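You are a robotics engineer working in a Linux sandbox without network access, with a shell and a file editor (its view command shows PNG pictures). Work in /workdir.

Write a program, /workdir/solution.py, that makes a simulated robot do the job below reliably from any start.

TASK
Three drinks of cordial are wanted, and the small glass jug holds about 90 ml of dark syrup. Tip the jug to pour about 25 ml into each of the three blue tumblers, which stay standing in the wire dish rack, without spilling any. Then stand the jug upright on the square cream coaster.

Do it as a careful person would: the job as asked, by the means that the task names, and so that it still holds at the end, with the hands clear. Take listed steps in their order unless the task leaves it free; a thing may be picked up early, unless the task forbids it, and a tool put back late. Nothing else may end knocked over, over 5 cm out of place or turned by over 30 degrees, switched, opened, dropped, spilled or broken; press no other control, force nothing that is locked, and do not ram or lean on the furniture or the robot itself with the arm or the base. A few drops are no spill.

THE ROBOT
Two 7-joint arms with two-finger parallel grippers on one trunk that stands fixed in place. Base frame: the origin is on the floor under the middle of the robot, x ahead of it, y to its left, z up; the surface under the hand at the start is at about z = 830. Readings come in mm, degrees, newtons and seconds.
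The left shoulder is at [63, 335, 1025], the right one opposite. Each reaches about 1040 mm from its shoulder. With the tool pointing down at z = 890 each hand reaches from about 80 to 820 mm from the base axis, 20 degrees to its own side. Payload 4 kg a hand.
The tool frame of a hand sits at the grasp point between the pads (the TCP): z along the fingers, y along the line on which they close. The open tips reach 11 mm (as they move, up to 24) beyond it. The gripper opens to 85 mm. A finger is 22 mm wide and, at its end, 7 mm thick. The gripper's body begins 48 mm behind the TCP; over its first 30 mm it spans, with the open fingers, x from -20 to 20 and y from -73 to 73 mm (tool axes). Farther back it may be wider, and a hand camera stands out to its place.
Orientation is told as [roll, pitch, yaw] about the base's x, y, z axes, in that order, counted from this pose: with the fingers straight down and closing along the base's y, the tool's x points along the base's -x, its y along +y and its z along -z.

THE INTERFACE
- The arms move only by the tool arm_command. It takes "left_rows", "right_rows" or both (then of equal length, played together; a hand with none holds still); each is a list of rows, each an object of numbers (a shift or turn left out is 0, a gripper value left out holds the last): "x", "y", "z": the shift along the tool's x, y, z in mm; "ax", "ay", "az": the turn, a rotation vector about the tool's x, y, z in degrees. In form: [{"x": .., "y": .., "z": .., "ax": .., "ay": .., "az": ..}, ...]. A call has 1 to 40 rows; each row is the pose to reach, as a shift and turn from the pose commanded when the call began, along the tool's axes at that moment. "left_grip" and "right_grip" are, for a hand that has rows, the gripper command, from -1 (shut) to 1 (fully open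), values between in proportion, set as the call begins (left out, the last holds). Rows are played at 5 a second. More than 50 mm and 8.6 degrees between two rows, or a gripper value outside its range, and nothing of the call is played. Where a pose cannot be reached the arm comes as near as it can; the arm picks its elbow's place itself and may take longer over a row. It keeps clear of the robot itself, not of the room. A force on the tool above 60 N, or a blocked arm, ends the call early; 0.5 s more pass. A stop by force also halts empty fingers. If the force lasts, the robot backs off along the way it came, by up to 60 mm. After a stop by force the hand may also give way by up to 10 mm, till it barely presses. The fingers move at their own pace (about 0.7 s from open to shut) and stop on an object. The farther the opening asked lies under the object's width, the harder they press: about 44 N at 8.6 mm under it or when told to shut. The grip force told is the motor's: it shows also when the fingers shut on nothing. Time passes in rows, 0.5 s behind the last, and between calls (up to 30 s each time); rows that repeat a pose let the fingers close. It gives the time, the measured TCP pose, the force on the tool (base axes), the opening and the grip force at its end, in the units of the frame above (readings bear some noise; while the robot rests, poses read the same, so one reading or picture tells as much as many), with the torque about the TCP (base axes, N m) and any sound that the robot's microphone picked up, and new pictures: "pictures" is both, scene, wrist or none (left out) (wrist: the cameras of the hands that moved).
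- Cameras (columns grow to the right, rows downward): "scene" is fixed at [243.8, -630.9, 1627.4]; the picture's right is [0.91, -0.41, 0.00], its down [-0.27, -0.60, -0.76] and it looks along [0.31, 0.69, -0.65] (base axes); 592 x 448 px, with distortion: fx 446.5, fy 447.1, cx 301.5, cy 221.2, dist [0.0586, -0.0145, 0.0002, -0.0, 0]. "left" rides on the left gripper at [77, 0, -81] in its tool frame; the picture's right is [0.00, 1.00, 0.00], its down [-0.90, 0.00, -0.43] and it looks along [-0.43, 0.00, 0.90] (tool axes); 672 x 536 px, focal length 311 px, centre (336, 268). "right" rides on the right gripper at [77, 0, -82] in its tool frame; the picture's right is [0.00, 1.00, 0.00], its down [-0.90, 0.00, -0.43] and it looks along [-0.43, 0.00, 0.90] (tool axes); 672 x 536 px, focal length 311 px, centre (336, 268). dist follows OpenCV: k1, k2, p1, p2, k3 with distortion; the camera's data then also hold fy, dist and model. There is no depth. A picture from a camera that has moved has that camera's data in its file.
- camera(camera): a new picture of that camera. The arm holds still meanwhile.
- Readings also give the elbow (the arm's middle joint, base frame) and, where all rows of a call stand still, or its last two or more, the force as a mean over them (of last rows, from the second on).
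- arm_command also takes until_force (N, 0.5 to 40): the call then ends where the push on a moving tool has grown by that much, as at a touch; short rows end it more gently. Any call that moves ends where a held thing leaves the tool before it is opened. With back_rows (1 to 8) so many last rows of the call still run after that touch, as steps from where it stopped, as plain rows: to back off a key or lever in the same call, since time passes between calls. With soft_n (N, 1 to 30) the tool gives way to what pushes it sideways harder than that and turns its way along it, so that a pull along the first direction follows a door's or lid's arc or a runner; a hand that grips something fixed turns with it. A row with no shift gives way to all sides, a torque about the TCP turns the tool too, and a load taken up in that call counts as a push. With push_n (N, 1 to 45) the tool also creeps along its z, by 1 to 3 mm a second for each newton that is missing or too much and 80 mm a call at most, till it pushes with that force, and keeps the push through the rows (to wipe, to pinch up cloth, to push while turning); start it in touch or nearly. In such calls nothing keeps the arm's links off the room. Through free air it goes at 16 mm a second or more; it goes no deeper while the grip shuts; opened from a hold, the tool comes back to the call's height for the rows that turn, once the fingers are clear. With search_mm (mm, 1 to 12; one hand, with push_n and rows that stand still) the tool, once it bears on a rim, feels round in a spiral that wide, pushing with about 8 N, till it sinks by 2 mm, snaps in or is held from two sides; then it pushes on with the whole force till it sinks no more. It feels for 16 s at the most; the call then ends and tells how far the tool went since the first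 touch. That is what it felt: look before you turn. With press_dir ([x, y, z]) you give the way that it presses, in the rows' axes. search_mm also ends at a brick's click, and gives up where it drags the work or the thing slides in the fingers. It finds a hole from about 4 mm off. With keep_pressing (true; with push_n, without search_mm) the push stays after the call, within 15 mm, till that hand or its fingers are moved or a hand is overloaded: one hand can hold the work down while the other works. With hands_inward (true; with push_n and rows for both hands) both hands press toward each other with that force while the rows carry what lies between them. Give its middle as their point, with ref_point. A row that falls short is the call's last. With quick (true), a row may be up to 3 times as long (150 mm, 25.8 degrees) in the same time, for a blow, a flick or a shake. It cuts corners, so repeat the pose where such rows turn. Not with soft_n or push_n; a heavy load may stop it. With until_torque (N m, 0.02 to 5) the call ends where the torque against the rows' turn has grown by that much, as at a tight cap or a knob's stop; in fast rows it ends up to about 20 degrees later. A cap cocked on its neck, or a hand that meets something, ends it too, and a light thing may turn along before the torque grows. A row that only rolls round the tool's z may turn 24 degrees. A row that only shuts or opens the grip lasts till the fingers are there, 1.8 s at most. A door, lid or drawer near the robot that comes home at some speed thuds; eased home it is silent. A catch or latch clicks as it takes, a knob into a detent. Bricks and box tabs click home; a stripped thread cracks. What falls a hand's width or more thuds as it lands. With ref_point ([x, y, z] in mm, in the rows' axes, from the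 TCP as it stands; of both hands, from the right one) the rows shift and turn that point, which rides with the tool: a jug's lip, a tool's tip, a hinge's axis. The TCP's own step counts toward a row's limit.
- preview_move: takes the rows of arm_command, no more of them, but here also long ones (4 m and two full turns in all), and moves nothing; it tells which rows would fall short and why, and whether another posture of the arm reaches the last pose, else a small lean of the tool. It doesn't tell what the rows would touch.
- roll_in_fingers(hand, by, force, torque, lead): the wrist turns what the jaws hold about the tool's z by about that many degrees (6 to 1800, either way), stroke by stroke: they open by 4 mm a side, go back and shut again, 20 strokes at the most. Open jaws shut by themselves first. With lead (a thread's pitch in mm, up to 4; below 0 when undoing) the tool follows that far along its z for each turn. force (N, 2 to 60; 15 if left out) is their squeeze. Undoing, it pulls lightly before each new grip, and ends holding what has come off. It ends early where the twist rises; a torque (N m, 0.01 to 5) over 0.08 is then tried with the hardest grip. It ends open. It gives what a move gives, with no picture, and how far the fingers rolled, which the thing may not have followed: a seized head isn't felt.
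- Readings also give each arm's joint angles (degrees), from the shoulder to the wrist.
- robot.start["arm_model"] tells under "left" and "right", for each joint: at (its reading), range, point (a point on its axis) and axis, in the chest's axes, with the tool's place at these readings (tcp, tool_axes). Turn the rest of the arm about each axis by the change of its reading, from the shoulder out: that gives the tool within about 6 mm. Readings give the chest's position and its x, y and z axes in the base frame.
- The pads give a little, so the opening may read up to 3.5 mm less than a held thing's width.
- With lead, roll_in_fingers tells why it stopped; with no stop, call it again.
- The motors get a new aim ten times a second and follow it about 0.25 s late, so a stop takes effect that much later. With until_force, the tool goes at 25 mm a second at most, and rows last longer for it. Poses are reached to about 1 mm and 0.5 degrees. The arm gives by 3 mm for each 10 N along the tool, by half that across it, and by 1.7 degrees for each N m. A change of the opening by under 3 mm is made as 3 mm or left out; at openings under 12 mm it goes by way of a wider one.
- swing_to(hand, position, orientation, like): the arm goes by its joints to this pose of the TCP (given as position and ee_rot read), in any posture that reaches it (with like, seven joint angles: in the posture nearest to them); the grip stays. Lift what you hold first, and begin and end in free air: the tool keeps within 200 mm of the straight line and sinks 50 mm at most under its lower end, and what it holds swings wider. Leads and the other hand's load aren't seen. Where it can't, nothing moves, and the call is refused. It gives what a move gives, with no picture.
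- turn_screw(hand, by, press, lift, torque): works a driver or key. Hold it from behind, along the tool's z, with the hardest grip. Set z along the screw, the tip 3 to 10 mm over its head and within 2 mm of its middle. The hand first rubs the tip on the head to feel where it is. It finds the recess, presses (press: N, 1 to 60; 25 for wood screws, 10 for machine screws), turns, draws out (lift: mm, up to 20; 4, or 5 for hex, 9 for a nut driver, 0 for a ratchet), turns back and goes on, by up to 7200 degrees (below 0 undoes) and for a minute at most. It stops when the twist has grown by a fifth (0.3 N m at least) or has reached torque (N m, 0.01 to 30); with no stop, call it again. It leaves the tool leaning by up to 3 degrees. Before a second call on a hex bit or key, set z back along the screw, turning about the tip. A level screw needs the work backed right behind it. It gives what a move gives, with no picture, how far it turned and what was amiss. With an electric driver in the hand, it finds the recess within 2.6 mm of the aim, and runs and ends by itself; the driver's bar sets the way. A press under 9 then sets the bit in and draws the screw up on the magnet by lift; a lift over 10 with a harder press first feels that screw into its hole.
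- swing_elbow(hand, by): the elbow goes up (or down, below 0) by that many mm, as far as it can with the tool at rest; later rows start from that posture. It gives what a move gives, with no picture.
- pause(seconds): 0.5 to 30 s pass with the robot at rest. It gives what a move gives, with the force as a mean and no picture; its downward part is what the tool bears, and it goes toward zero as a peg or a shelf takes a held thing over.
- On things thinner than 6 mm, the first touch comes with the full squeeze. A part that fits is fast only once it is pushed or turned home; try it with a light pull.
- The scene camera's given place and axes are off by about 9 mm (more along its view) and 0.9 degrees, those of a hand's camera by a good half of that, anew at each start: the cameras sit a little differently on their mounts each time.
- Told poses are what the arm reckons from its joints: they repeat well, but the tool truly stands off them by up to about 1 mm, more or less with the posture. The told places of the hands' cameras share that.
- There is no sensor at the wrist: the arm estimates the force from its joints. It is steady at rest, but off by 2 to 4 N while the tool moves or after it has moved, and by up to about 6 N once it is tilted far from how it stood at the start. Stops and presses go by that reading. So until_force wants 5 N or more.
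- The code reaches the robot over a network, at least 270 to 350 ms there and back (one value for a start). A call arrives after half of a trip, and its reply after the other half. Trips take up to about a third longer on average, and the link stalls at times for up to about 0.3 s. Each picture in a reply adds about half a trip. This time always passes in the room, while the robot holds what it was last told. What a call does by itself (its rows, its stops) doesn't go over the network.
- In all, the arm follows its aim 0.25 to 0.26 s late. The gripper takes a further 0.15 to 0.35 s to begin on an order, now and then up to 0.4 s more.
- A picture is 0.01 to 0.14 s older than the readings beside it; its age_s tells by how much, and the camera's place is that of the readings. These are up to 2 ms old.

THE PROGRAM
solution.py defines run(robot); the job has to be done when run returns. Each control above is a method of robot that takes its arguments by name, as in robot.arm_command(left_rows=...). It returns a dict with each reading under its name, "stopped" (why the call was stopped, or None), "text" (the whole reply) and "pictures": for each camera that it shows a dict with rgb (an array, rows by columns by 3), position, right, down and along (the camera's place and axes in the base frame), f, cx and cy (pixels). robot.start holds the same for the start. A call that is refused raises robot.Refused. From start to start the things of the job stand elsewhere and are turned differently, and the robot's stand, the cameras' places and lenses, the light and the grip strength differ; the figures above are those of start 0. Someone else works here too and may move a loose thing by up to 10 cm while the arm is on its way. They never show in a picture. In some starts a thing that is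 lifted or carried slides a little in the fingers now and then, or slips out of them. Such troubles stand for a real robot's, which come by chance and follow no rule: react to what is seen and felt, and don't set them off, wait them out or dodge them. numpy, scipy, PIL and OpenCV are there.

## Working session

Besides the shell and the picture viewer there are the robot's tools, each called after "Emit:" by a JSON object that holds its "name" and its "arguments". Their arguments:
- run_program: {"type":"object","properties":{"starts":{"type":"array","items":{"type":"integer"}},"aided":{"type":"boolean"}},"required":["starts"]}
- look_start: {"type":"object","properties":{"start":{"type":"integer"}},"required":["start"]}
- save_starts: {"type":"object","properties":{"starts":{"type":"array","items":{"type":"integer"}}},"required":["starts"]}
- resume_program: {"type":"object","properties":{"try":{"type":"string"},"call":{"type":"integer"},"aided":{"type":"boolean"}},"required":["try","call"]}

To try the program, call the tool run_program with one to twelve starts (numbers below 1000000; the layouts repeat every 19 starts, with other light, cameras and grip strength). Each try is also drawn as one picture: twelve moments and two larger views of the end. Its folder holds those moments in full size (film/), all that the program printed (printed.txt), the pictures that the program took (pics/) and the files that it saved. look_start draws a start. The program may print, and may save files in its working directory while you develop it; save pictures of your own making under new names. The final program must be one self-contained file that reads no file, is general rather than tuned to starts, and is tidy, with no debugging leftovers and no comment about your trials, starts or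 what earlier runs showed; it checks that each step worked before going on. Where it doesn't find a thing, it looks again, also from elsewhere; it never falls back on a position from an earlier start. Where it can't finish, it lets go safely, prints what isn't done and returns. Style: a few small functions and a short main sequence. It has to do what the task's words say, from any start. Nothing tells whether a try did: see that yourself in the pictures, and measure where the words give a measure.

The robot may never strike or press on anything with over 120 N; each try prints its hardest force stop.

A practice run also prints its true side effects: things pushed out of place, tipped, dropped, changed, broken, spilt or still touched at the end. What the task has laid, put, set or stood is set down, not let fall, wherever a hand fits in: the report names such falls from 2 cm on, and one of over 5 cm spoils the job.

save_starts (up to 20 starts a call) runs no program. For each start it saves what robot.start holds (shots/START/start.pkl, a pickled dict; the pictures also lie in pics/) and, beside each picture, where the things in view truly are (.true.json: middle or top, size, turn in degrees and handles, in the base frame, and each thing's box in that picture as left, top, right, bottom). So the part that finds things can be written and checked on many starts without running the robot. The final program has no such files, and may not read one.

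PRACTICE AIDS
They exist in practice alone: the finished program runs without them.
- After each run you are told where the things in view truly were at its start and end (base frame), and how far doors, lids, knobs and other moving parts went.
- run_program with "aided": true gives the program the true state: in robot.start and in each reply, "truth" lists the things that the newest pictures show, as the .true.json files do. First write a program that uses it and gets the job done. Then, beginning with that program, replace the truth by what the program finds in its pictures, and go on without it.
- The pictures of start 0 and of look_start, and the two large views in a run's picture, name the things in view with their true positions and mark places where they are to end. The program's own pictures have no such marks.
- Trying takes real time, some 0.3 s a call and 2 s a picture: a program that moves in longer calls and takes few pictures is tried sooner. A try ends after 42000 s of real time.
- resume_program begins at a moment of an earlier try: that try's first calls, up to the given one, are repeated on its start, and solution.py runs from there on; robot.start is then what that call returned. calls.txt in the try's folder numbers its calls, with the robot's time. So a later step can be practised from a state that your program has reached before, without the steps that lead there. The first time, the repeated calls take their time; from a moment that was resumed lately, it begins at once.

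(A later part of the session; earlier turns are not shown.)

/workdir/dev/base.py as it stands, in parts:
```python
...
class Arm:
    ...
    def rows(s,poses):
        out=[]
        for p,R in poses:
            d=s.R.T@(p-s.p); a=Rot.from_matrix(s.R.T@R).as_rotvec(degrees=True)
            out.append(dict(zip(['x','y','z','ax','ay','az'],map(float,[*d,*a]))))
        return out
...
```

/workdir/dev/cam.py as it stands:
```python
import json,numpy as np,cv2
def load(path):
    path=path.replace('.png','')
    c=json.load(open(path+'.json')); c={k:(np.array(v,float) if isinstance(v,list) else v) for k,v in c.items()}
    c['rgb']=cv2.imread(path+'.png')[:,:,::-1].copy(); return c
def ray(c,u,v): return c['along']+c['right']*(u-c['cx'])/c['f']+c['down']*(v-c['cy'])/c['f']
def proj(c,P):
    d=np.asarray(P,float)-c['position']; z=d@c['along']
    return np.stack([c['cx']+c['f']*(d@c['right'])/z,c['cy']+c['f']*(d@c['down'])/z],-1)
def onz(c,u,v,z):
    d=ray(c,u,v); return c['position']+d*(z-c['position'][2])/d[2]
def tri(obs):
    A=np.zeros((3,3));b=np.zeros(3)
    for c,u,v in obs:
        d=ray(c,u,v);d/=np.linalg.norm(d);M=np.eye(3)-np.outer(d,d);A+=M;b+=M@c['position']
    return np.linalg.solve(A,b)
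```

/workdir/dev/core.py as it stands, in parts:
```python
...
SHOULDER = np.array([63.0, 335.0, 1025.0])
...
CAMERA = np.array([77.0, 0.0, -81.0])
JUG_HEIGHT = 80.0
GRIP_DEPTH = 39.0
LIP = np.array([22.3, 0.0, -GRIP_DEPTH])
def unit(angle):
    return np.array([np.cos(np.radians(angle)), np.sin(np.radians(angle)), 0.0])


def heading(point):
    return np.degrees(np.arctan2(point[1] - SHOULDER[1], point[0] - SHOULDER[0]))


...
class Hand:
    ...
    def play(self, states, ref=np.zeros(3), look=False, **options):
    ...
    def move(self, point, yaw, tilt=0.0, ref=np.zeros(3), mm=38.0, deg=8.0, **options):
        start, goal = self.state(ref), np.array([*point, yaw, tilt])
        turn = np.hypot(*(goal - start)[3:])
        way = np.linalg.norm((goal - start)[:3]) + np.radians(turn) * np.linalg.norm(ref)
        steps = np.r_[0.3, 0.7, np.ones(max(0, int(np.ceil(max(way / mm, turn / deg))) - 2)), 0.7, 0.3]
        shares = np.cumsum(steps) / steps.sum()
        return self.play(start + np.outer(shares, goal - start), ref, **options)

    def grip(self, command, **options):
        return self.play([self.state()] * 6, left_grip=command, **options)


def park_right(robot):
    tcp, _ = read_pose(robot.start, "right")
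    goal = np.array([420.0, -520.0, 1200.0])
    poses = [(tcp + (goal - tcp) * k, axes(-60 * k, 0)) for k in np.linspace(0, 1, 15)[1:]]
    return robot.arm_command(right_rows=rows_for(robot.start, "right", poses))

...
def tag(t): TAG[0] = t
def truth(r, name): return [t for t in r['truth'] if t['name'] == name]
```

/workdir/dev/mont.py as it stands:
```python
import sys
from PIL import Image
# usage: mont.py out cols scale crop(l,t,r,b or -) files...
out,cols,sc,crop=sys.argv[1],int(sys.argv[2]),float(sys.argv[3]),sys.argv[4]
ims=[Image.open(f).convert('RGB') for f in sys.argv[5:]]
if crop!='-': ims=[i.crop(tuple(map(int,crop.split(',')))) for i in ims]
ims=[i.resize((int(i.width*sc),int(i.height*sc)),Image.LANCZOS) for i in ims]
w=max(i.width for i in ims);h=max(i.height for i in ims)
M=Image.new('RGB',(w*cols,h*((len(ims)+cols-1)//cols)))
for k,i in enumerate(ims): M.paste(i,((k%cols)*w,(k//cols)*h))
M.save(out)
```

```bash
cd /workdir; cat > dev/a1.py <<'EOF'
KEPT = ([0, 4, 13, 24, 38, 56, 67.5, 78.5, 91, 105], [110, 100, 91, 85, 78, 70, 65, 60, 53, 44])
def tilt_for(v): return float(np.interp(v, *KEPT))
def tjug(r):
    j=truth(r,'syrup jug')[0]; phi=j['yaw']+90; return np.array(j['centre'])-11.5*unit(phi)+[0,0,40],phi
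def lip_state(rim,tilt,back=12.):
    yaw=heading(rim)+20
    return np.array([*(rim-back*unit(yaw)+[0,0,np.interp(tilt,[30,48,76,100],[84,58,58,78])]),yaw,tilt])
def run(robot):
    H=Hand(robot); park_right(robot); r=robot.start
    jug,phi=tjug(r); h=heading(jug)
    tum=sorted([np.array(t['centre'])+[0,0,75] for t in truth(r,'plastic tumbler')],key=lambda p:-p[1])
    co=np.array(truth(r,'pulp coaster')[0]['centre'])+[0,0,1]
    tag('high'); H.move(jug+60*unit(h+45)+[0,0,130],h+45,look=True); jug,phi=tjug(H.reply)
    for k,a in enumerate((45,165,285)):
        tag('orbit%d'%k); H.move(jug+[0,0,131],h+a,ref=CAMERA-[20,0,0],look=True)
    tag('up'); H.move([470,-60,1060],20)
    tag('tumblers'); H.move(tum[1]+[-120,20,130],heading(tum[1])+25,40,look=True)
    tag('back'); H.move([470,-60,1060],20)
    for k in range(3):
        yaw=h+np.clip((phi-h)%360,35,325)
        tag('turn'); H.move(jug+[0,0,131],yaw,ref=CAMERA-[40,0,0],look=True); jug,phi=tjug(H.reply)
        tag('hover'); H.move(jug+[0,0,30],yaw,look=True); jug,phi=tjug(H.reply)
        tag('hover2'); H.move(jug+[0,0,25],yaw)
        tag('down'); H.move(jug-[0,0,GRIP_DEPTH],yaw,mm=10,until_force=10,look=True)
        tag('grip'); H.grip(0,look=True)
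        tag('lift'); ok=H.move(jug+[0,0,100],yaw,mm=15,look=True)
        if ok: break
        tag('lost'); H.grip(1); H.move(jug+[0,0,100],yaw,look=True); jug,phi=tjug(H.reply)
    tag('carry'); H.move([480,tum[0][1]+60,1045],heading(tum[0])+30,mm=25,look=True)
    v=90; tilt=tilt_for(v)-10
    s=lip_state(tum[0],30,150); tag('stage'); H.move(s[:3]+[0,0,5],*s[3:],ref=LIP,mm=20,deg=4,look=True)
    for k,T in enumerate(tum):
        s=lip_state(T,tilt); tag('over%d'%k); ok=H.move(s[:3],*s[3:],ref=LIP,mm=14,deg=2,look=True)
        if not ok: print('stopped',H.reply['text']); return
        v-=25; end=tilt_for(v)
        tilts=np.r_[np.linspace(tilt,end,23)[1:],[end]*13,np.linspace(end,end-11,6)[1:]]; tilt=end-11
        tag('pour%d'%k); H.play([lip_state(T,t) for t in tilts],LIP,look=True)
    s=lip_state(tum[2],45,170); tag('away'); H.move(s[:3]+[0,0,30],*s[3:],ref=LIP,mm=25,deg=5)
    tag('front'); H.move([500,co[1],1030],60,mm=30,deg=6,look=True)
    tag('coaster'); H.move(co+45*unit(60)+[0,0,170],60,look=True)
    co=np.array(truth(H.reply,'pulp coaster')[0]['centre'])+[0,0,1]
    tag('above'); H.move(co+[0,0,170],60)
    tag('low'); H.move(co+[0,0,41+20],60,mm=20,look=True)
    tag('set'); H.move(co+[0,0,41-8],60,mm=3,until_force=6)
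    tag('open'); H.grip(1,look=True)
    tag('rise'); H.move(co+[0,0,150],60,mm=15,look=True)
    tag('check'); H.move(co+[0,0,240],60,ref=CAMERA-[20,0,0],look=True)
    tag('home'); H.move([470,200,1100],30)
EOF
cat dev/core.py dev/a1.py > solution.py
cat > dev/rec.py <<'EOF'
import pickle,sys,glob,numpy as np
sys.path.insert(0,'/workdir/dev')
from cam import load
from scipy.spatial.transform import Rotation
def record(d):
    R=pickle.load(open(d+'/record.pkl','rb')); files=sorted(glob.glob(d+'/pics/*_left.png'))[1:]
    k=0
    for r in R:
        if r['pic']: r['file']=files[k] if k<len(files) else None; k+=1
    return R
def pose(r): return np.array(r['left_position']),Rotation.from_euler('xyz',r['left_ee_rot'],degrees=True).as_matrix()@np.diag([-1,1,-1])
if __name__=='__main__':
  for d in sys.argv[1:]:
    print(d)
    for r in record(d):
        p,R=pose(r); j=[t for t in r.get('truth') or [] if t['name']=='syrup jug'] if r['pic'] else []
        js=''
        if j: j=j[0]; js='jug %s tilt %d/%.1f yaw %d'%(np.round(R.T@(np.array(j['centre'])-p),1),j['tilt'],np.degrees(np.arccos(min(1,-R[2,2]))),(j['yaw']+90-r['state'][3]+180)%360-180)
        print('%-9s %5.1f err %4.1f %3.1f q7 %4.0f q4 %3.0f elb %s F %s op %.1f'%(r['tag'],r['clock'],r['err'],r['aerr'],r['left_joint angles'][6],r['left_joint angles'][3],np.round(r['left_elbow']).astype(int),np.round(r['left_ft_force']).astype(int),r['left_opening']),js,r['stopped'] or '')
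EOF
```

```text
(no output)
```

Emit:
{"name": "run_program", "arguments": {"starts": [14,5], "aided": true}}

```text
start 14: the program ran to its end; ended at 117 s after 32 calls; force stops 0; side effects: none; picture: runs/016_start14/film.png
truly, at the start (base frame, mm): syrup jug middle [369.0, -255.0, 870.0], turned -144.0 degrees; plastic tumbler middle [808.0, -30.0, 913.0], turned 0.0 degrees; plastic tumbler middle [808.0, -110.0, 913.0], turned 0.0 degrees; plastic tumbler middle [808.0, -190.0, 913.0], turned 0.0 degrees; pulp coaster middle [629.0, 188.0, 837.0], turned -132.0 degrees; induction hob right up button middle [405.0, 155.0, 838.0], slid to -0.0 (shut 0.0, open 2.0); induction hob power button middle [405.0, 65.0, 838.0], slid to -0.0 (shut 0.0, open 2.0); induction hob right down button middle [405.0, 195.0, 838.0], slid to -0.0 (shut 0.0, open 2.0); induction hob right zone button middle [405.0, 245.0, 838.0], slid to -0.0 (shut 0.0, open 2.0); dish cloth middle [554.0, -152.0, 831.0], its own corners [[445.0, -13.0, 831.0], [441.0, -280.0, 831.0], [655.0, -287.0, 831.0], [659.0, -20.0, 832.0]], 100% lying open
truly, at the end (base frame, mm): syrup jug middle [639.0, 193.0, 878.0], turned -56.0 degrees; plastic tumbler middle [808.0, -30.0, 913.0], turned 0.0 degrees; plastic tumbler middle [808.0, -110.0, 913.0], turned 0.0 degrees; plastic tumbler middle [808.0, -190.0, 913.0], turned 0.0 degrees; pulp coaster middle [629.0, 188.0, 837.0], turned -132.0 degrees; induction hob right down button middle [405.0, 195.0, 838.0], slid to -0.0 (shut 0.0, open 2.0); induction hob right up button middle [405.0, 155.0, 838.0], slid to -0.0 (shut 0.0, open 2.0); induction hob right zone button middle [405.0, 245.0, 838.0], slid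 to -0.0 (shut 0.0, open 2.0); induction hob power button middle [405.0, 65.0, 838.0], slid to -0.0 (shut 0.0, open 2.0); wooden spatula middle [802.0, -329.0, 1331.0], turned -90.0 degrees; kitchen tap middle [800.0, -622.0, 986.0], turned to -0.0 degrees (shut 0.0, open 28.0); dish cloth middle [554.0, -152.0, 831.0], its own corners [[445.0, -13.0, 831.0], [441.0, -280.0, 831.0], [655.0, -287.0, 831.0], [659.0, -20.0, 832.0]], 100% lying open
truly, parts that move: induction hob right up button slides from 0 (shut) to 2 (open) mm: -0 at the start, -0 to -0 on the way, -0 at the end; induction hob power button slides from 0 (shut) to 2 (open) mm: -0 at the start, -0 to -0 on the way, -0 at the end; induction hob right down button slides from 0 (shut) to 2 (open) mm: -0 at the start, -0 to -0 on the way, -0 at the end; induction hob right zone button slides from 0 (shut) to 2 (open) mm: -0 at the start, -0 to -0 on the way, -0 at the end; kitchen tap turns from 0 (shut) to 28 (open) degrees: -0 at the start, -0 to -0 on the way, -0 at the end; chopstick drawer slides from 0 (shut) to 351 (open) mm: 0 at the start, 0 to 0 on the way, 0 at the end; kettle lid turns from 0 (shut) to 82 (open) degrees: -0 at the start, -0 to -0 on the way, -0 at the end; bowl drawer slides from 0 (shut) to 351 (open) mm: 0 at the start, 0 to 0 on the way, 0 at the end

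start 5: the program ran to its end; ended at 121 s after 32 calls; force stops 0; side effects: none; picture: runs/016_start5/film.png
truly, at the start (base frame, mm): syrup jug middle [345.0, 80.0, 870.0], turned 90.0 degrees; plastic tumbler middle [758.0, 70.0, 913.0], turned 0.0 degrees; plastic tumbler middle [758.0, -10.0, 913.0], turned 0.0 degrees; plastic tumbler middle [758.0, -90.0, 913.0], turned 0.0 degrees; pulp coaster middle [612.0, 278.0, 837.0], turned -58.0 degrees; induction hob power button middle [355.0, 165.0, 838.0], slid to -0.0 (shut 0.0, open 2.0); induction hob right up button middle [355.0, 255.0, 838.0], slid to -0.0 (shut 0.0, open 2.0); skimmer middle [748.0, -120.0, 1369.0], turned -90.0 degrees; induction hob right down button middle [355.0, 295.0, 838.0], slid to -0.0 (shut 0.0, open 2.0); induction hob right zone button middle [355.0, 345.0, 838.0], slid to -0.0 (shut 0.0, open 2.0); wooden spatula middle [752.0, -229.0, 1331.0], turned -90.0 degrees; dish cloth middle [504.0, -52.0, 831.0], its own corners [[395.0, 87.0, 831.0], [391.0, -180.0, 831.0], [605.0, -187.0, 831.0], [609.0, 80.0, 832.0]], 100% lying open; pot brush middle [760.0, -20.0, 1439.0], turned -90.0 degrees; chopstick pot middle [668.0, -30.0, 903.0], turned 0.0 degrees
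truly, at the end (base frame, mm): syrup jug middle [617.0, 288.0, 878.0], turned -30.0 degrees; plastic tumbler middle [758.0, 70.0, 913.0], turned 0.0 degrees; plastic tumbler middle [758.0, -10.0, 913.0], turned 0.0 degrees; plastic tumbler middle [758.0, -90.0, 913.0], turned 0.0 degrees; pulp coaster middle [612.0, 278.0, 837.0], turned -58.0 degrees; induction hob power button middle [355.0, 165.0, 838.0], slid to -0.0 (shut 0.0, open 2.0); induction hob right up button middle [355.0, 255.0, 838.0], slid to -0.0 (shut 0.0, open 2.0); induction hob right down button middle [355.0, 295.0, 838.0], slid to -0.0 (shut 0.0, open 2.0); induction hob right zone button middle [355.0, 345.0, 838.0], slid to -0.0 (shut 0.0, open 2.0); chopstick pot middle [668.0, -30.0, 903.0], turned 0.0 degrees; dish cloth middle [504.0, -52.0, 831.0], its own corners [[395.0, 87.0, 831.0], [391.0, -180.0, 831.0], [605.0, -187.0, 831.0], [609.0, 80.0, 832.0]], 100% lying open; kitchen tap middle [750.0, -522.0, 986.0], turned to -0.0 degrees (shut 0.0, open 28.0); sealed food box middle [832.0, -550.0, 1240.0], turned 0.0 degrees; sealed food box middle [832.0, -550.0, 1300.0], turned 0.0 degrees; induction hob left up button middle [355.0, 525.0, 838.0], slid to -0.0 (shut 0.0, open 2.0); dish rack middle [718.0, -50.0, 892.0], turned -90.0 degrees
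truly, parts that move: induction hob power button slides from 0 (shut) to 2 (open) mm: -0 at the start, -0 to -0 on the way, -0 at the end; induction hob right up button slides from 0 (shut) to 2 (open) mm: -0 at the start, -0 to -0 on the way, -0 at the end; induction hob right down button slides from 0 (shut) to 2 (open) mm: -0 at the start, -0 to -0 on the way, -0 at the end; induction hob right zone button slides from 0 (shut) to 2 (open) mm: -0 at the start, -0 to -0 on the way, -0 at the end; kitchen tap turns from 0 (shut) to 28 (open) degrees: -0 at the start, -0 to -0 on the way, -0 at the end; chopstick drawer slides from 0 (shut) to 351 (open) mm: 0 at the start, 0 to 0 on the way, 0 at the end; induction hob left up button slides from 0 (shut) to 2 (open) mm: -0 at the start, -0 to -0 on the way, -0 at the end; bowl drawer slides from 0 (shut) to 351 (open) mm: 0 at the start, 0 to 0 on the way, 0 at the end
```

```bash
cd /workdir; ls runs/016_start14; python3 dev/rec.py runs/016_start14 runs/016_start5; python3 dev/mont.py pics/a.png 6 0.47 - $(ls runs/016_start5/pics/*_left.png | tail -n +2)
```

```text
calls.txt
film
film.png
pics
printed.txt
record.pkl
solution.py
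runs/016_start14
high        7.3 err 53.2 2.3 q7  137 q4   8 elb [ 264   34 1243] F [0 1 1] op 85.2 jug [ 30.7 -49.1 189.8] tilt 0/0.2 yaw -36 
orbit0      9.7 err  0.5 0.3 q7  139 q4   4 elb [ 270   -2 1175] F [-1  1 -1] op 85.2 jug [47.  -7.3 90.3] tilt 0/0.3 yaw -36 
orbit1     14.3 err  0.6 0.3 q7   20 q4  59 elb [ 190   74 1332] F [0 0 0] op 85.2 jug [66.9 -4.  89.9] tilt 0/0.2 yaw -156 
orbit2     18.7 err  0.2 0.4 q7 -101 q4  30 elb [ 166  -13 1244] F [0 1 0] op 85.2 jug [55.6 11.9 89.9] tilt 0/0.3 yaw 83 
up         25.3 err  0.9 0.5 q7  114 q4  53 elb [ 256  174 1363] F [0 0 0] op 85.2  
tumblers   27.9 err  0.7 0.3 q7  136 q4  47 elb [ 266  149 1344] F [0 1 0] op 85.2 jug [ 388.9 -197.9   -3.1] tilt 0/40.0 yaw -48 
back       30.5 err  1.1 0.3 q7  114 q4  52 elb [ 256  172 1362] F [0 0 1] op 85.2  
turn       33.3 err  0.7 0.3 q7  144 q4  20 elb [ 262   17 1221] F [0 1 0] op 85.2 jug [26.8 -5.3 90. ] tilt 0/0.2 yaw -26 
hover      35.3 err  0.9 0.3 q7  141 q4  42 elb [ 246   46 1273] F [ 0  0 -1] op 85.2 jug [-11.4  -5.2  69.7] tilt 0/0.2 yaw -26 
hover2     37.1 err  0.8 0.4 q7  141 q4  42 elb [ 245   45 1273] F [0 1 1] op 85.2  
down       40.6 err  1.0 0.4 q7  140 q4  49 elb [ 255   39 1258] F [0 0 1] op 85.2 jug [-9.6 -5.9  0.7] tilt 0/0.1 yaw -26 
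grip       42.8 err  0.2 0.0 q7  140 q4  49 elb [ 255   39 1258] F [0 1 1] op 54.7 jug [-9.7 -5.8  0.7] tilt 0/0.1 yaw -26 
lift       46.2 err  0.3 0.2 q7  142 q4  27 elb [ 241   40 1270] F [ 0  1 -2] op 54.7 jug [-9.3 -5.5  0.3] tilt 0/0.1 yaw -26 
carry      50.2 err  1.4 0.2 q7  137 q4  68 elb [ 240  233 1393] F [-1  1 -2] op 54.7 jug [-9.7 -5.5  1. ] tilt 0/0.2 yaw -26 
stage      54.0 err  1.0 0.4 q7  145 q4  53 elb [ 296  188 1343] F [ 0  0 -2] op 54.7 jug [-9.9 -5.9  0.5] tilt 30/29.8 yaw -22 
over0      57.8 err  0.8 0.2 q7  147 q4  34 elb [ 362  160 1263] F [-1  1 -1] op 54.7 jug [-9.3 -6.3  0.7] tilt 44/43.6 yaw -19 
pour0      66.8 err  0.8 0.4 q7  131 q4  55 elb [ 322  144 1297] F [ 1  2 -1] op 54.7 jug [-9.3 -5.6  0.3] tilt 55/55.2 yaw -15 
over1      69.5 err  0.9 0.4 q7  136 q4  40 elb [ 339  117 1256] F [ 0  2 -2] op 54.7 jug [-9.8 -6.3  0.5] tilt 55/55.1 yaw -16 
pour1      78.6 err  1.2 0.3 q7  114 q4  55 elb [ 299   83 1268] F [1 2 0] op 54.7 jug [-9.4 -5.8  0.6] tilt 66/65.8 yaw -11 
over2      81.3 err  1.1 0.4 q7  121 q4  38 elb [ 321   67 1224] F [ 1  1 -1] op 54.7 jug [-9.1 -6.3  0.4] tilt 67/66.5 yaw -10 
pour2      90.5 err  1.0 0.3 q7   87 q4  51 elb [ 263    2 1192] F [ 1  2 -1] op 54.7 jug [-10.   -6.    0.4] tilt 79/78.6 yaw -5 
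away       93.5 err  1.2 0.4 q7  133 q4  56 elb [ 265  133 1335] F [ 1  3 -1] op 54.7  
front      97.7 err  2.1 0.4 q7  104 q4  82 elb [ 207  278 1416] F [ 0  0 -1] op 54.7 jug [-10.3  -5.5   1. ] tilt 1/0.4 yaw -26 
coaster   100.2 err  0.7 0.1 q7  113 q4  50 elb [ 341  273 1333] F [ 0  0 -1] op 54.7 jug [-9.7 -4.9  0.4] tilt 0/0.1 yaw -26 
above     102.0 err  0.6 0.1 q7  109 q4  55 elb [ 323  257 1345] F [0 1 0] op 54.7  
low       104.6 err  0.5 0.4 q7  109 q4  68 elb [ 343  248 1325] F [ 0  0 -2] op 54.7 jug [-9.9 -5.3  0.8] tilt 0/0.1 yaw -26 
set       107.8 err  8.2 0.2 q7  110 q4  69 elb [ 350  247 1319] F [0 1 1] op 54.7  stopped in row 11 (left hand): the force on the tool changed by as much as was asked; the commanded pose now lies on the row's line, as far along as the tool got
open      109.8 err  0.0 0.1 q7  110 q4  69 elb [ 350  247 1319] F [0 1 1] op 85.2 jug [-9.4 -5.9  1.2] tilt 0/0.1 yaw -25 
rise      112.8 err  0.6 0.2 q7  108 q4  58 elb [ 326  258 1343] F [-1  1  0] op 85.2 jug [ -9.3  -6.8 110.1] tilt 0/0.1 yaw -26 
check     114.6 err  1.0 0.4 q7  114 q4  51 elb [ 345  282 1331] F [ 0 -1 -1] op 85.2 jug [ 48.1  -6.3 119. ] tilt 0/0.4 yaw -26 
home      117.2 err  2.1 0.6 q7  131 q4  78 elb [ 173  302 1429] F [-1  1 -1] op 85.2  
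runs/016_start5
high        5.9 err  0.4 0.3 q7  138 q4  86 elb [ 181  279 1425] F [0 1 2] op 85.1 jug [ 71.    1.5 170. ] tilt 0/0.2 yaw 175 
orbit0      7.9 err  0.4 0.3 q7  136 q4  96 elb [ 204  267 1415] F [1 0 2] op 85.1 jug [68.6  0.3 89.5] tilt 0/0.3 yaw 175 
orbit1     12.5 err  0.9 0.3 q7   20 q4 113 elb [ 115  288 1440] F [2 0 2] op 85.1 jug [50.4 10.2 90.5] tilt 0/0.2 yaw 55 
orbit2     16.9 err  1.1 0.2 q7 -104 q4 102 elb [ 126  210 1423] F [0 1 2] op 85.1 jug [ 52.4 -10.5  89.5] tilt 0/0.2 yaw -64 
up         24.1 err  1.2 0.1 q7  107 q4  51 elb [ 284  194 1354] F [0 1 1] op 85.1  
tumblers   26.7 err  0.4 0.5 q7  123 q4  73 elb [ 229  246 1401] F [1 0 5] op 85.1 jug [3.852e+02 6.220e+01 2.000e-01] tilt 0/40.0 yaw -178 
back       29.4 err  0.9 0.4 q7  108 q4  51 elb [ 281  190 1355] F [ 1 -2  2] op 85.1  
turn       34.6 err  0.9 0.5 q7  -42 q4 109 elb [ 129  268 1435] F [ 0 -1  2] op 85.1 jug [25.6 -1.7 89.7] tilt 0/0.5 yaw 0 
hover      36.4 err  1.0 0.3 q7  -39 q4 106 elb [ 158  248 1426] F [ 0 -1  2] op 85.1 jug [-12.3   0.2  70.4] tilt 0/0.1 yaw 0 
hover2     38.4 err  0.8 0.5 q7  -39 q4 107 elb [ 159  245 1425] F [ 0 -1  2] op 85.1  
down       41.9 err  0.5 0.2 q7  -37 q4 113 elb [ 189  216 1409] F [0 0 4] op 85.1 jug [-11.   -0.2   1.1] tilt 0/0.0 yaw 0 
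grip       45.0 err  0.5 0.3 q7  -38 q4 113 elb [ 188  216 1409] F [ 0 -1  3] op 55.6 jug [-11.2  -0.3   1.5] tilt 0/0.0 yaw 0 
lift       48.4 err  1.0 0.1 q7  -39 q4  99 elb [ 133  268 1435] F [ 1  1 -3] op 55.6 jug [-10.6  -0.3   1.3] tilt 0/0.0 yaw 0 
carry      54.2 err  0.8 0.3 q7  138 q4  79 elb [ 224  303 1411] F [ 0 -1 -1] op 55.6 jug [-10.8   0.    1.8] tilt 0/0.2 yaw 0 
stage      57.6 err  0.9 0.2 q7  134 q4  75 elb [ 253  265 1393] F [1 2 2] op 55.6 jug [-10.8  -0.    1.7] tilt 30/30.1 yaw 0 
over0      61.2 err  1.5 0.3 q7  132 q4  64 elb [ 318  235 1343] F [0 0 3] op 55.6 jug [-10.3   0.3   1.4] tilt 43/43.5 yaw 0 
pour0      70.3 err  1.7 0.3 q7  108 q4  78 elb [ 282  196 1356] F [1 0 4] op 55.6 jug [-10.8   0.5   1.8] tilt 55/55.1 yaw 0 
over1      72.9 err  0.7 0.3 q7  112 q4  70 elb [ 297  178 1338] F [1 1 5] op 55.6 jug [-10.2  -0.1   1.7] tilt 55/55.1 yaw 0 
pour1      82.1 err  1.0 0.4 q7   71 q4  81 elb [ 235   81 1316] F [ 1 -1  6] op 55.6 jug [-10.   -0.2   1.2] tilt 66/66.0 yaw 0 
over2      84.7 err  0.8 0.4 q7   85 q4  71 elb [ 259   90 1308] F [2 1 5] op 55.6 jug [-10.4   0.4   1.3] tilt 66/66.2 yaw 0 
pour2      93.8 err  1.0 0.1 q7   64 q4  80 elb [ 178  -55 1147] F [ 2 -1  6] op 55.6 jug [-11.3  -0.1   1.2] tilt 79/78.8 yaw 0 
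away       97.1 err  1.5 0.4 q7  120 q4  80 elb [ 219  201 1392] F [2 1 3] op 55.6  
front     101.4 err  1.0 0.4 q7  114 q4  86 elb [ 198  315 1422] F [2 0 0] op 55.6 jug [-10.6   0.1   1.1] tilt 0/0.4 yaw 0 
coaster   103.6 err  1.5 0.1 q7  120 q4  58 elb [ 323  325 1353] F [1 0 0] op 55.6 jug [-11.2   0.1   1.5] tilt 0/0.1 yaw 0 
above     105.4 err  1.6 0.1 q7  116 q4  64 elb [ 302  305 1368] F [0 0 0] op 55.6  
low       107.8 err  1.5 0.1 q7  116 q4  76 elb [ 331  305 1345] F [ 1 -1  2] op 55.6 jug [-10.7   0.1   1.7] tilt 0/0.1 yaw 0 
set       110.8 err  8.9 0.1 q7  117 q4  77 elb [ 337  301 1340] F [1 0 3] op 55.6  stopped in row 10 (left hand): the force on the tool changed by as much as was asked; the commanded pose now lies on the row's line, as far along as the tool got
open      112.9 err  0.0 0.1 q7  117 q4  77 elb [ 337  301 1340] F [2 0 3] op 85.1 jug [-10.8   0.7   1.9] tilt 0/0.1 yaw 0 
rise      115.9 err  0.9 0.1 q7  116 q4  67 elb [ 306  306 1366] F [1 0 0] op 85.1 jug [-11.9   1.3 110.5] tilt 0/0.1 yaw 0 
check     117.7 err  1.0 0.3 q7  121 q4  58 elb [ 329  329 1348] F [ 0 -1  1] op 85.1 jug [ 4.640e+01 -1.000e-01  1.188e+02] tilt 0/0.2 yaw 0 
home      120.5 err  1.2 0.3 q7  130 q4  78 elb [ 175  309 1429] F [1 0 2] op 85.1  
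```

View /workdir/pics/a.png

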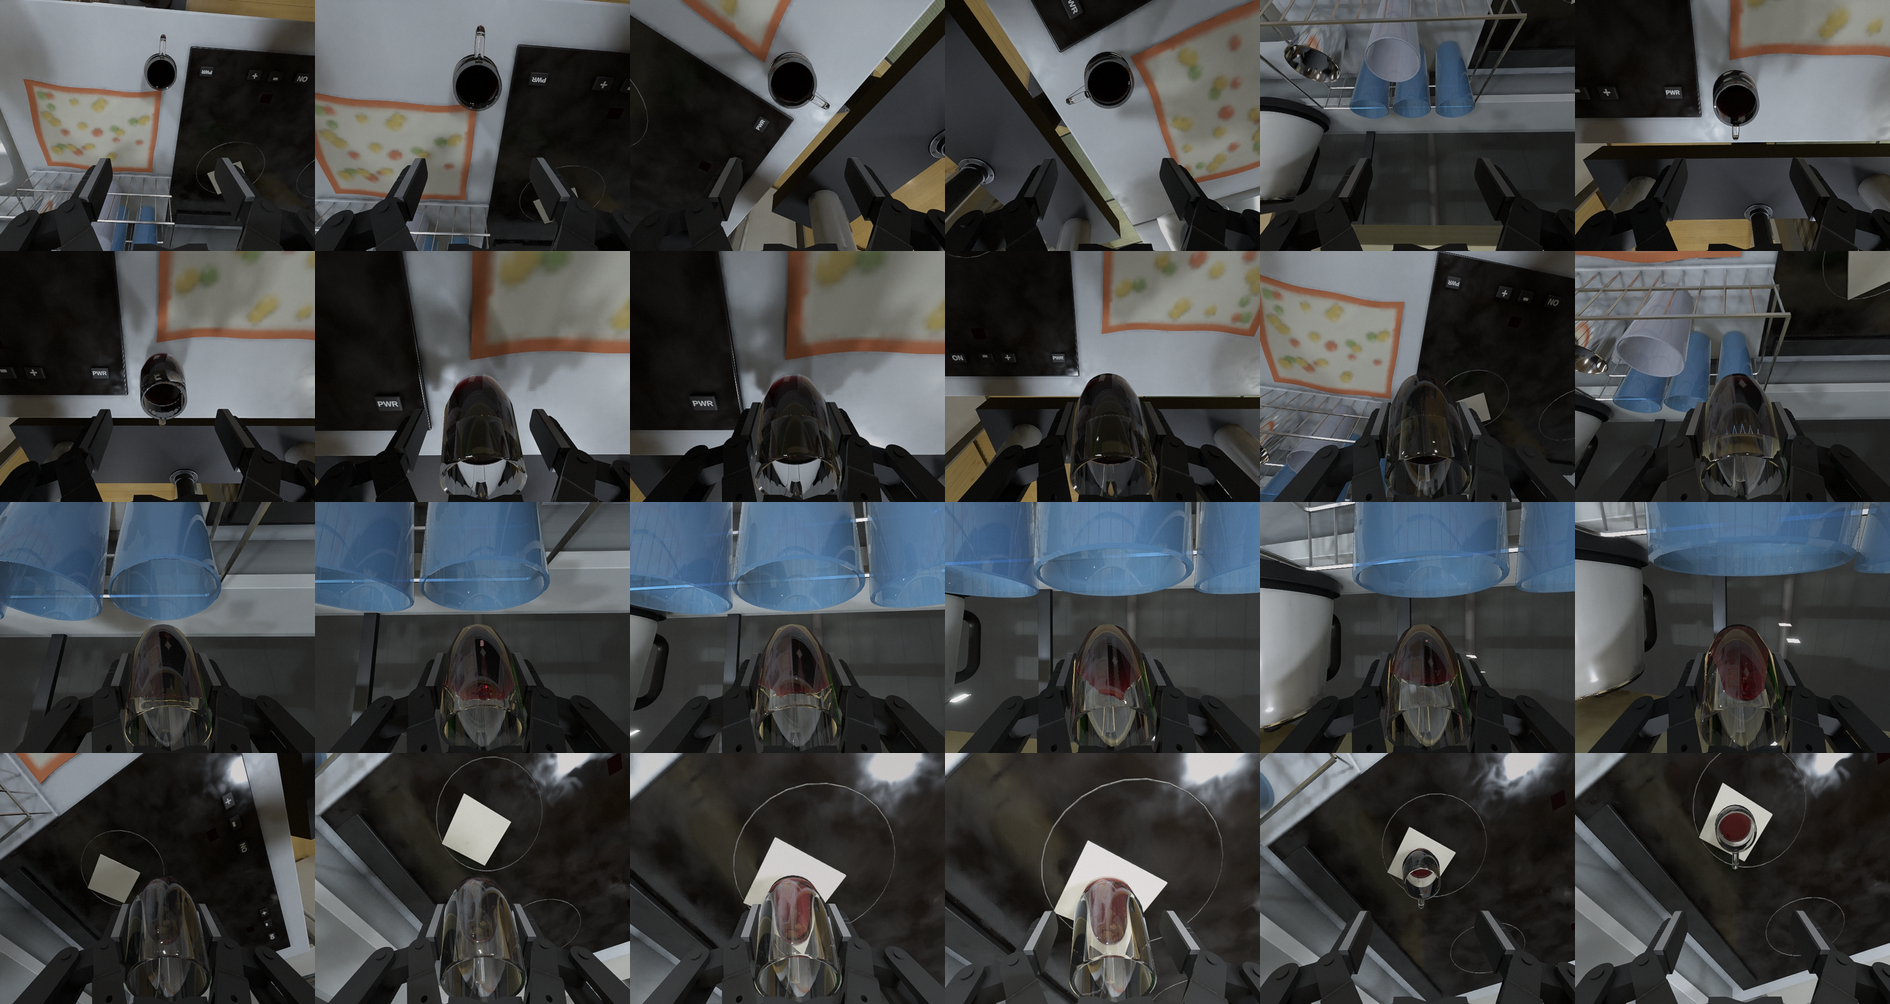

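```bash
cd /workdir; cat > dev/jv.py <<'EOF'
import sys; sys.path.insert(0,'dev')
from cam import *; from rec import record
def tjug(r):
    j=[t for t in r['truth'] if t['name']=='syrup jug'][0]; phi=np.radians(j['yaw']+90)
    return np.array(j['centre'])+[-11.5*np.cos(phi),-11.5*np.sin(phi),40],j['yaw']+90
if __name__=='__main__':
    tags=sys.argv[1].split(','); rows=[]
    for d in sys.argv[2:]:
        ims=[]
        R=record(d)
        for t in tags:
            r=[r for r in R if r['tag']==t and r['pic']][0]; c=load(r['file'])
            S=3; g=np.arange(-52,52,1/S); X,Y=np.meshgrid(g,g)
            P=tjug(r)[0]+np.stack([X,-Y,0*X],-1); uv=proj(c,P).astype(np.float32)
            im=cv2.remap(c['rgb'][:,:,::-1].copy(),uv[...,0],uv[...,1],cv2.INTER_CUBIC); ims.append((255*(im/255.)**.5).astype(np.uint8))
        rows.append(np.hstack(ims))
    cv2.imwrite('pics/a.png',np.vstack(rows))
EOF
python3 dev/jv.py high,orbit0,orbit1,orbit2,turn,hover runs/016_start5 runs/016_start14
```

```text
(no output)
```

View /workdir/pics/a.png

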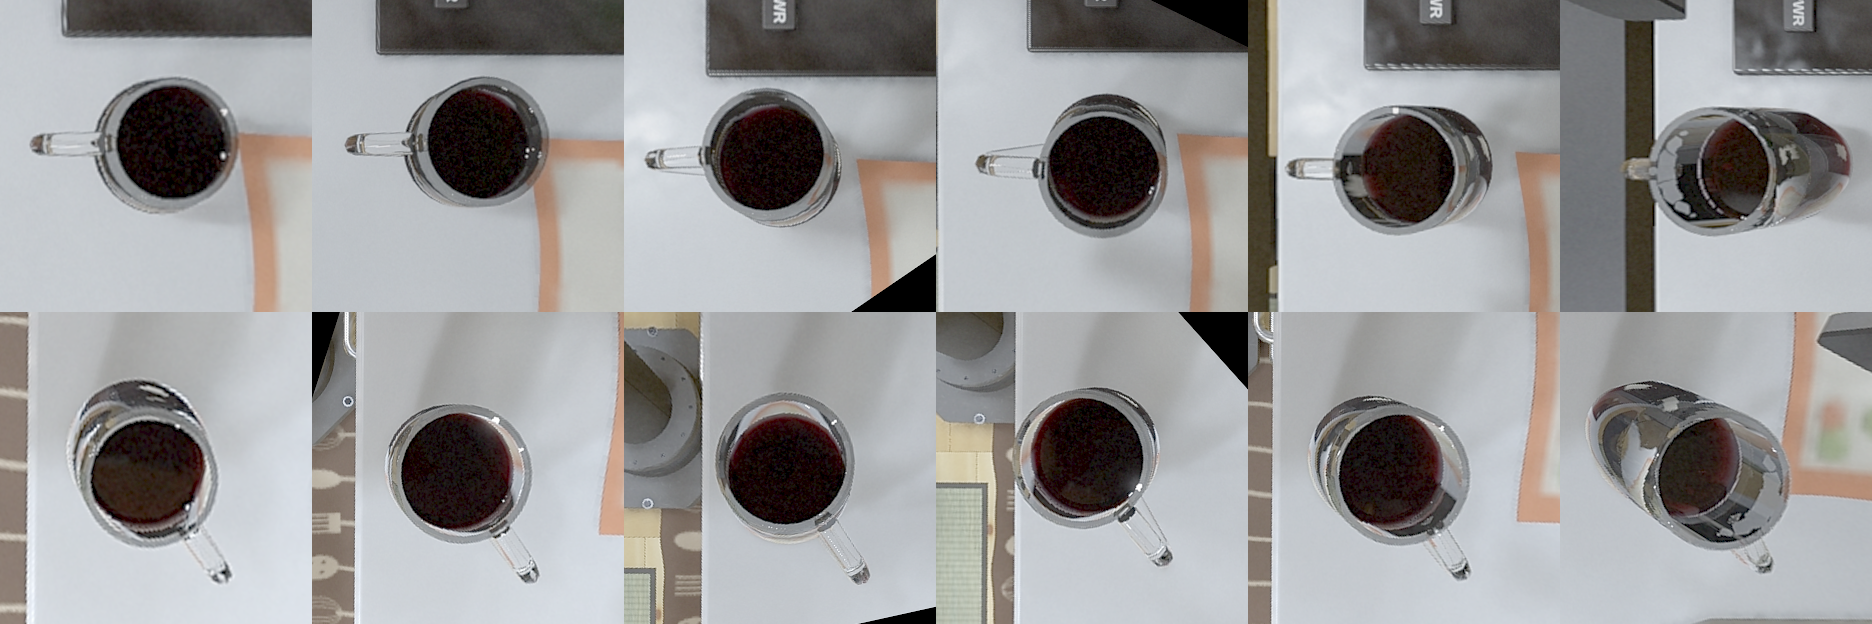

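```bash
cd /workdir; cat > dev/see.py <<'EOF'
import cv2
import numpy as np
from scipy.ndimage import map_coordinates
from scipy.optimize import least_squares
COUNTER=830.; SHOULDER = np.array([63.0, 335.0, 1025.0]); JUG_HEIGHT=80.; RIM=COUNTER+JUG_HEIGHT; REACH=715.
def unit(angle):
    a = np.radians(angle)
    return np.stack([np.cos(a), np.sin(a), 0 * a], -1)

def sample(picture, points, image=None):
    """Pixel values where points of the base frame show; NaN outside the picture."""
    image = picture["rgb"].astype(np.float32) if image is None else image
    offsets = points - picture["position"]
    scale = picture["f"] / np.maximum(offsets @ picture["along"], 1e-3)
    u = (picture["cx"] + scale * (offsets @ picture["right"])).astype(np.float32)
    v = (picture["cy"] + scale * (offsets @ picture["down"])).astype(np.float32)
    flat = (-1, u.shape[-1])
    values = cv2.remap(image, u.reshape(flat), v.reshape(flat), cv2.INTER_LINEAR, borderValue=(np.nan,) * 4)
    return values.reshape(u.shape + image.shape[2:])

def grid(centre, *spans):
    """Points about a centre; each span is (half width, step) along x, y and z."""
    ticks = [np.arange(-half, half + step / 2, step) for half, step in spans] + [[0.0]] * (3 - len(spans))
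    return centre + np.stack(np.meshgrid(*ticks, indexing="ij"), -1).squeeze()

def shade(picture):
    return np.log(cv2.GaussianBlur(picture["rgb"][:, :, 1].astype(np.float32), (0, 0), 0.7) + 8)

def disc(radius):
    return cv2.getStructuringElement(cv2.MORPH_ELLIPSE, (2 * radius + 1,) * 2)

def spot_jug(picture):
    points = grid(np.array([450.0, 0.0, RIM - 15]), (260, 2), (500, 2))
    view = np.nan_to_num(sample(picture, points, shade(picture)), nan=0.0)
    darkest = cv2.dilate(cv2.GaussianBlur(view, (0, 0), 1), disc(5))
    hollow = cv2.GaussianBlur(cv2.morphologyEx(view, cv2.MORPH_CLOSE, disc(20)) - darkest, (0, 0), 2)
    hollow[np.linalg.norm((points - SHOULDER)[..., :2], axis=-1) > REACH] = 0
    best = np.unravel_index(hollow.argmax(), hollow.shape)
    return points[best]+[0,0,15], hollow[best], hollow, points

def ring_score(picture, image, centres):
    spokes = unit(np.arange(0, 360, 7.5))
    inner, ring, outer = (sample(picture, centres[:, None] + r * spokes, image) for r in (17.9, 20.8, 23.7))
    edges = np.clip(ring - inner, -0.0, 0.8) + np.minimum(abs(ring - outer), 0.3)
    return np.nan_to_num((edges - 2 * abs(ring - np.median(ring, 1, keepdims=True))).mean(1), nan=-9)

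def find_rim(picture, guess, span=24):
    image=shade(picture)
    for spans in ([(span, 1), (span, 1), (8, 4)], [(2.4, 0.3), (2.4, 0.3), (4, 0.5)]):
        centres = grid(guess, *spans).reshape(-1, 3)
        scores = ring_score(picture, image, centres)
        guess = centres[scores.argmax()]
    return guess, scores.max()
EOF
cat > dev/t1.py <<'EOF'
import sys,json,time; sys.path.insert(0,'dev')
from cam import load; from see import *; from rec import record; from jv import tjug
for n in range(19):
    T=json.load(open(f'shots/{n}/pics/000_right.true.json')); j,phi=tjug({'truth':T['things']}); s=''
    for cam in ('right','left'):
        c=load(f'shots/{n}/pics/000_{cam}'); p,sc,h,P=spot_jug(c); h[np.linalg.norm(P-p,axis=-1)<60]=0
        s+=' | %s %.2f 2nd %.2f at %s'%(np.round(p-j)[:2],sc,h.max(),P.reshape(-1,3)[h.argmax()][:2])
    print(n,s)
for d in ['runs/016_start5','runs/016_start14']:
    for r in record(d):
        if r['tag'] in 'high orbit0 orbit1 orbit2 turn hover rise check'.split():
            c=load(r['file']); j,phi=tjug(r); t=time.time(); p,s=find_rim(c,j+[5,5,0]); 
            from rec import pose
            q,sc,_,_=spot_jug(c)
            print(r['tag'],np.round(pose(r)[1].T@(p-j),1),'%.2f'%s,np.round(q-j),'%.2f'%sc,'%.2f'%(time.time()-t))
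import glob
for n in range(8):
    c=load(f'runs/008_start{n}/pics/002_left'); j,phi=tjug({'truth':json.load(open(f'shots/{n}/pics/000_right.true.json'))['things']})
    p,s=find_rim(c,j); print(n,np.round(p-j,1),'%.2f'%s)
EOF
python3 dev/t1.py
```

```text
0  | [312. 481.] 1.55 2nd 1.54 at [374. 182.] | [-200.  709.] 1.97 2nd 1.74 at [378. 500.]
1  | [3. 1.] 2.09 2nd 1.51 at [330. 132.] | [ 37. 579.] 1.52 2nd 1.44 at [632. -84.]
2  | [-4.  2.] 2.02 2nd 1.50 at [318. 128.] | [-66. 628.] 4.57 2nd 1.54 at [326. 438.]
3  | [ 4. -4.] 2.27 2nd 1.46 at [332. 166.] | [-44. 570.] 4.49 2nd 1.79 at [340. 500.]
4  | [ 7. -3.] 2.45 2nd 1.53 at [330. 172.] | [ 19. 701.] 1.79 2nd 1.43 at [322. 212.]
5  | [292. 420.] 3.47 2nd 1.77 at [354.  88.] | [8. 2.] 2.29 2nd 1.93 at [190. 500.]
6  | [3. 2.] 1.73 2nd 1.49 at [372. 180.] | [ -9. 542.] 1.75 2nd 1.50 at [372. 224.]
7  | [1. 0.] 1.87 2nd 1.41 at [326. 176.] | [-25. 666.] 1.82 2nd 1.48 at [332. 222.]
8  | [264. 402.] 3.31 2nd 1.47 at [190. 212.] | [-2. -8.] 1.61 2nd 1.54 at [190. 270.]
9  | [-2.  1.] 1.90 2nd 1.50 at [324. 130.] | [-144.  605.] 4.79 2nd 1.65 at [328. 440.]
10  | [ 4. -9.] 2.13 2nd 1.44 at [332. 168.] | [-156.  527.] 2.69 2nd 1.64 at [330. 488.]
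11  | [ 5. -0.] 1.87 2nd 1.42 at [330. 170.] | [-131.  572.] 3.93 2nd 1.68 at [330. 484.]
12  | [-2.  0.] 1.87 2nd 1.57 at [470.  22.] | [ 44. 718.] 3.40 2nd 1.57 at [330. 436.]
13  | [3. 1.] 2.04 2nd 1.53 at [330. 126.] | [  5. 733.] 4.88 2nd 1.55 at [328. 438.]
14  | [-2. -4.] 1.94 2nd 1.51 at [370. 128.] | [-172.  730.] 4.82 2nd 3.55 at [246. 500.]
15  | [5. 8.] 1.83 2nd 1.56 at [330. 136.] | [-135.  548.] 4.83 2nd 1.61 at [322. 456.]
16  | [ 7. -2.] 1.83 2nd 1.47 at [336. 178.] | [-13. 508.] 1.71 2nd 1.50 at [326. 222.]
17  | [-5. -0.] 2.22 2nd 1.53 at [364. 184.] | [ 13. 640.] 1.84 2nd 1.48 at [372. 220.]
18  | [-3. -3.] 2.10 2nd 1.44 at [326. 108.] | [ -1. 707.] 3.76 2nd 1.59 at [332. 430.]
high [-6.9  3.8  0.5] 0.90 [302. 420.   0.] 3.26 0.12
orbit0 [-6.6  4.   0.5] 0.86 [336. -84.   0.] 3.49 0.09
orbit1 [-2.7  2.8 -3.5] 0.84 [-4.  2.  0.] 2.66 0.09
orbit2 [-4.5  5.2  4.5] 0.83 [ 4. -6.  0.] 2.59 0.09
turn [-4.   4.7  2.6] 0.78 [-2. -4.  0.] 2.40 0.09
hover [-4.   6.   3.5] 0.61 [-4. -6.  0.] 1.79 0.09
rise [ 0.8  3.7 -5. ] 0.37 [-41. -60.  -8.] 0.88 0.09
check [-4.9  4.2  0. ] 0.34 [-1.  2. -8.] 1.35 0.09
high [ 1.3 -3.8 -3.5] 0.71 [-2. -4.  0.] 2.35 0.09
orbit0 [ 2.1 -2.4 -2. ] 0.59 [-2. -2.  0.] 2.85 0.09
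orbit1 [  0.3  -1.6 -12. ] 0.66 [2. 2. 0.] 2.70 0.09
orbit2 [ 0.4 -3.9 -4. ] 0.67 [-4.  4.  0.] 2.59 0.09
turn [ 0.9 -2.7 -5. ] 0.67 [-0. -2.  0.] 2.60 0.10
hover [ 1.7 -2.7 -7.5] 0.49 [ 2. -6.  0.] 1.77 0.09
rise [  2.   -1.6 -10.5] 0.37 [81.  5. -8.] 0.93 0.09
check [ 0.1 -1.9  2.5] 0.56 [ 1. -5. -8.] 1.48 0.09
0 [ 0.7 -4.6  8. ] 0.64
1 [ 5.4 -2.2 -6. ] 0.62
2 [-1.4  2.7 -5. ] 0.62
3 [ 3.9 -1.3  3.5] 0.62
4 [ 7.  -6.   4.5] 0.55
5 [-4.1 -5.3 -2. ] 0.68
6 [-0.4  0.4  0. ] 0.70
7 [-1.7 -1.3 -4. ] 0.77
```

```bash
cd /workdir; python3 - <<'EOF'
s=open('dev/a1.py').read()
a=s.index("    tag('high')"); b=s.index("        tag('hover'); ")
s=s[:a]+"""    tag('tumblers'); H.move(tum[1]+[-140,20,130],heading(tum[1])+25,35,look=True)
    tag('back'); H.move([450,-40,1060],30)
    for k in range(3):
        for n,(a,off) in enumerate(((100,10),(180,40),(260,60))):
            tag('orbit%d'%n); H.move(jug+[0,0,115],h+a,ref=CAMERA-[off,0,0],look=True); jug,phi=tjug(H.reply)
        yaw=h+np.clip((phi-h)%360,35,325)
"""+s[b:]
s=s.replace("    tag('hover2'); H.move(jug+[0,0,25],yaw)\n    ","").replace("until_force=10,look=True","until_force=10").replace("H.grip(1,look=True)","H.grip(1)")
s=s.replace("tag('stage'); H.move(s[:3]+[0,0,5],*s[3:],ref=LIP,mm=20,deg=4,look=True)","tag('stage'); H.move(s[:3]+[0,0,5],*s[3:],ref=LIP,mm=20,deg=4)").replace("H.move([500,co[1],1030],60,mm=30,deg=6,look=True)","H.move([500,co[1],1030],60,mm=30,deg=6)")
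s=s.replace("tag('check'); H.move(co+[0,0,240]","tag('check'); H.move(co+[0,0,210]")
open('dev/a2.py','w').write(s)
EOF
sed -n 12,32p dev/a2.py; cat dev/core.py dev/a2.py > solution.py
```

```text
    co=np.array(truth(r,'pulp coaster')[0]['centre'])+[0,0,1]
    tag('tumblers'); H.move(tum[1]+[-140,20,130],heading(tum[1])+25,35,look=True)
    tag('back'); H.move([450,-40,1060],30)
    for k in range(3):
        for n,(a,off) in enumerate(((100,10),(180,40),(260,60))):
            tag('orbit%d'%n); H.move(jug+[0,0,115],h+a,ref=CAMERA-[off,0,0],look=True); jug,phi=tjug(H.reply)
        yaw=h+np.clip((phi-h)%360,35,325)
        tag('hover'); H.move(jug+[0,0,30],yaw,look=True); jug,phi=tjug(H.reply)
        tag('down'); H.move(jug-[0,0,GRIP_DEPTH],yaw,mm=10,until_force=10)
        tag('grip'); H.grip(0,look=True)
        tag('lift'); ok=H.move(jug+[0,0,100],yaw,mm=15,look=True)
        if ok: break
        tag('lost'); H.grip(1); H.move(jug+[0,0,100],yaw,look=True); jug,phi=tjug(H.reply)
    tag('carry'); H.move([480,tum[0][1]+60,1045],heading(tum[0])+30,mm=25,look=True)
    v=90; tilt=tilt_for(v)-10
    s=lip_state(tum[0],30,150); tag('stage'); H.move(s[:3]+[0,0,5],*s[3:],ref=LIP,mm=20,deg=4)
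    for k,T in enumerate(tum):
        s=lip_state(T,tilt); tag('over%d'%k); ok=H.move(s[:3],*s[3:],ref=LIP,mm=14,deg=2,look=True)
        if not ok: print('stopped',H.reply['text']); return
        v-=25; end=tilt_for(v)
        tilts=np.r_[np.linspace(tilt,end,23)[1:],[end]*13,np.linspace(end,end-11,6)[1:]]; tilt=end-11
```

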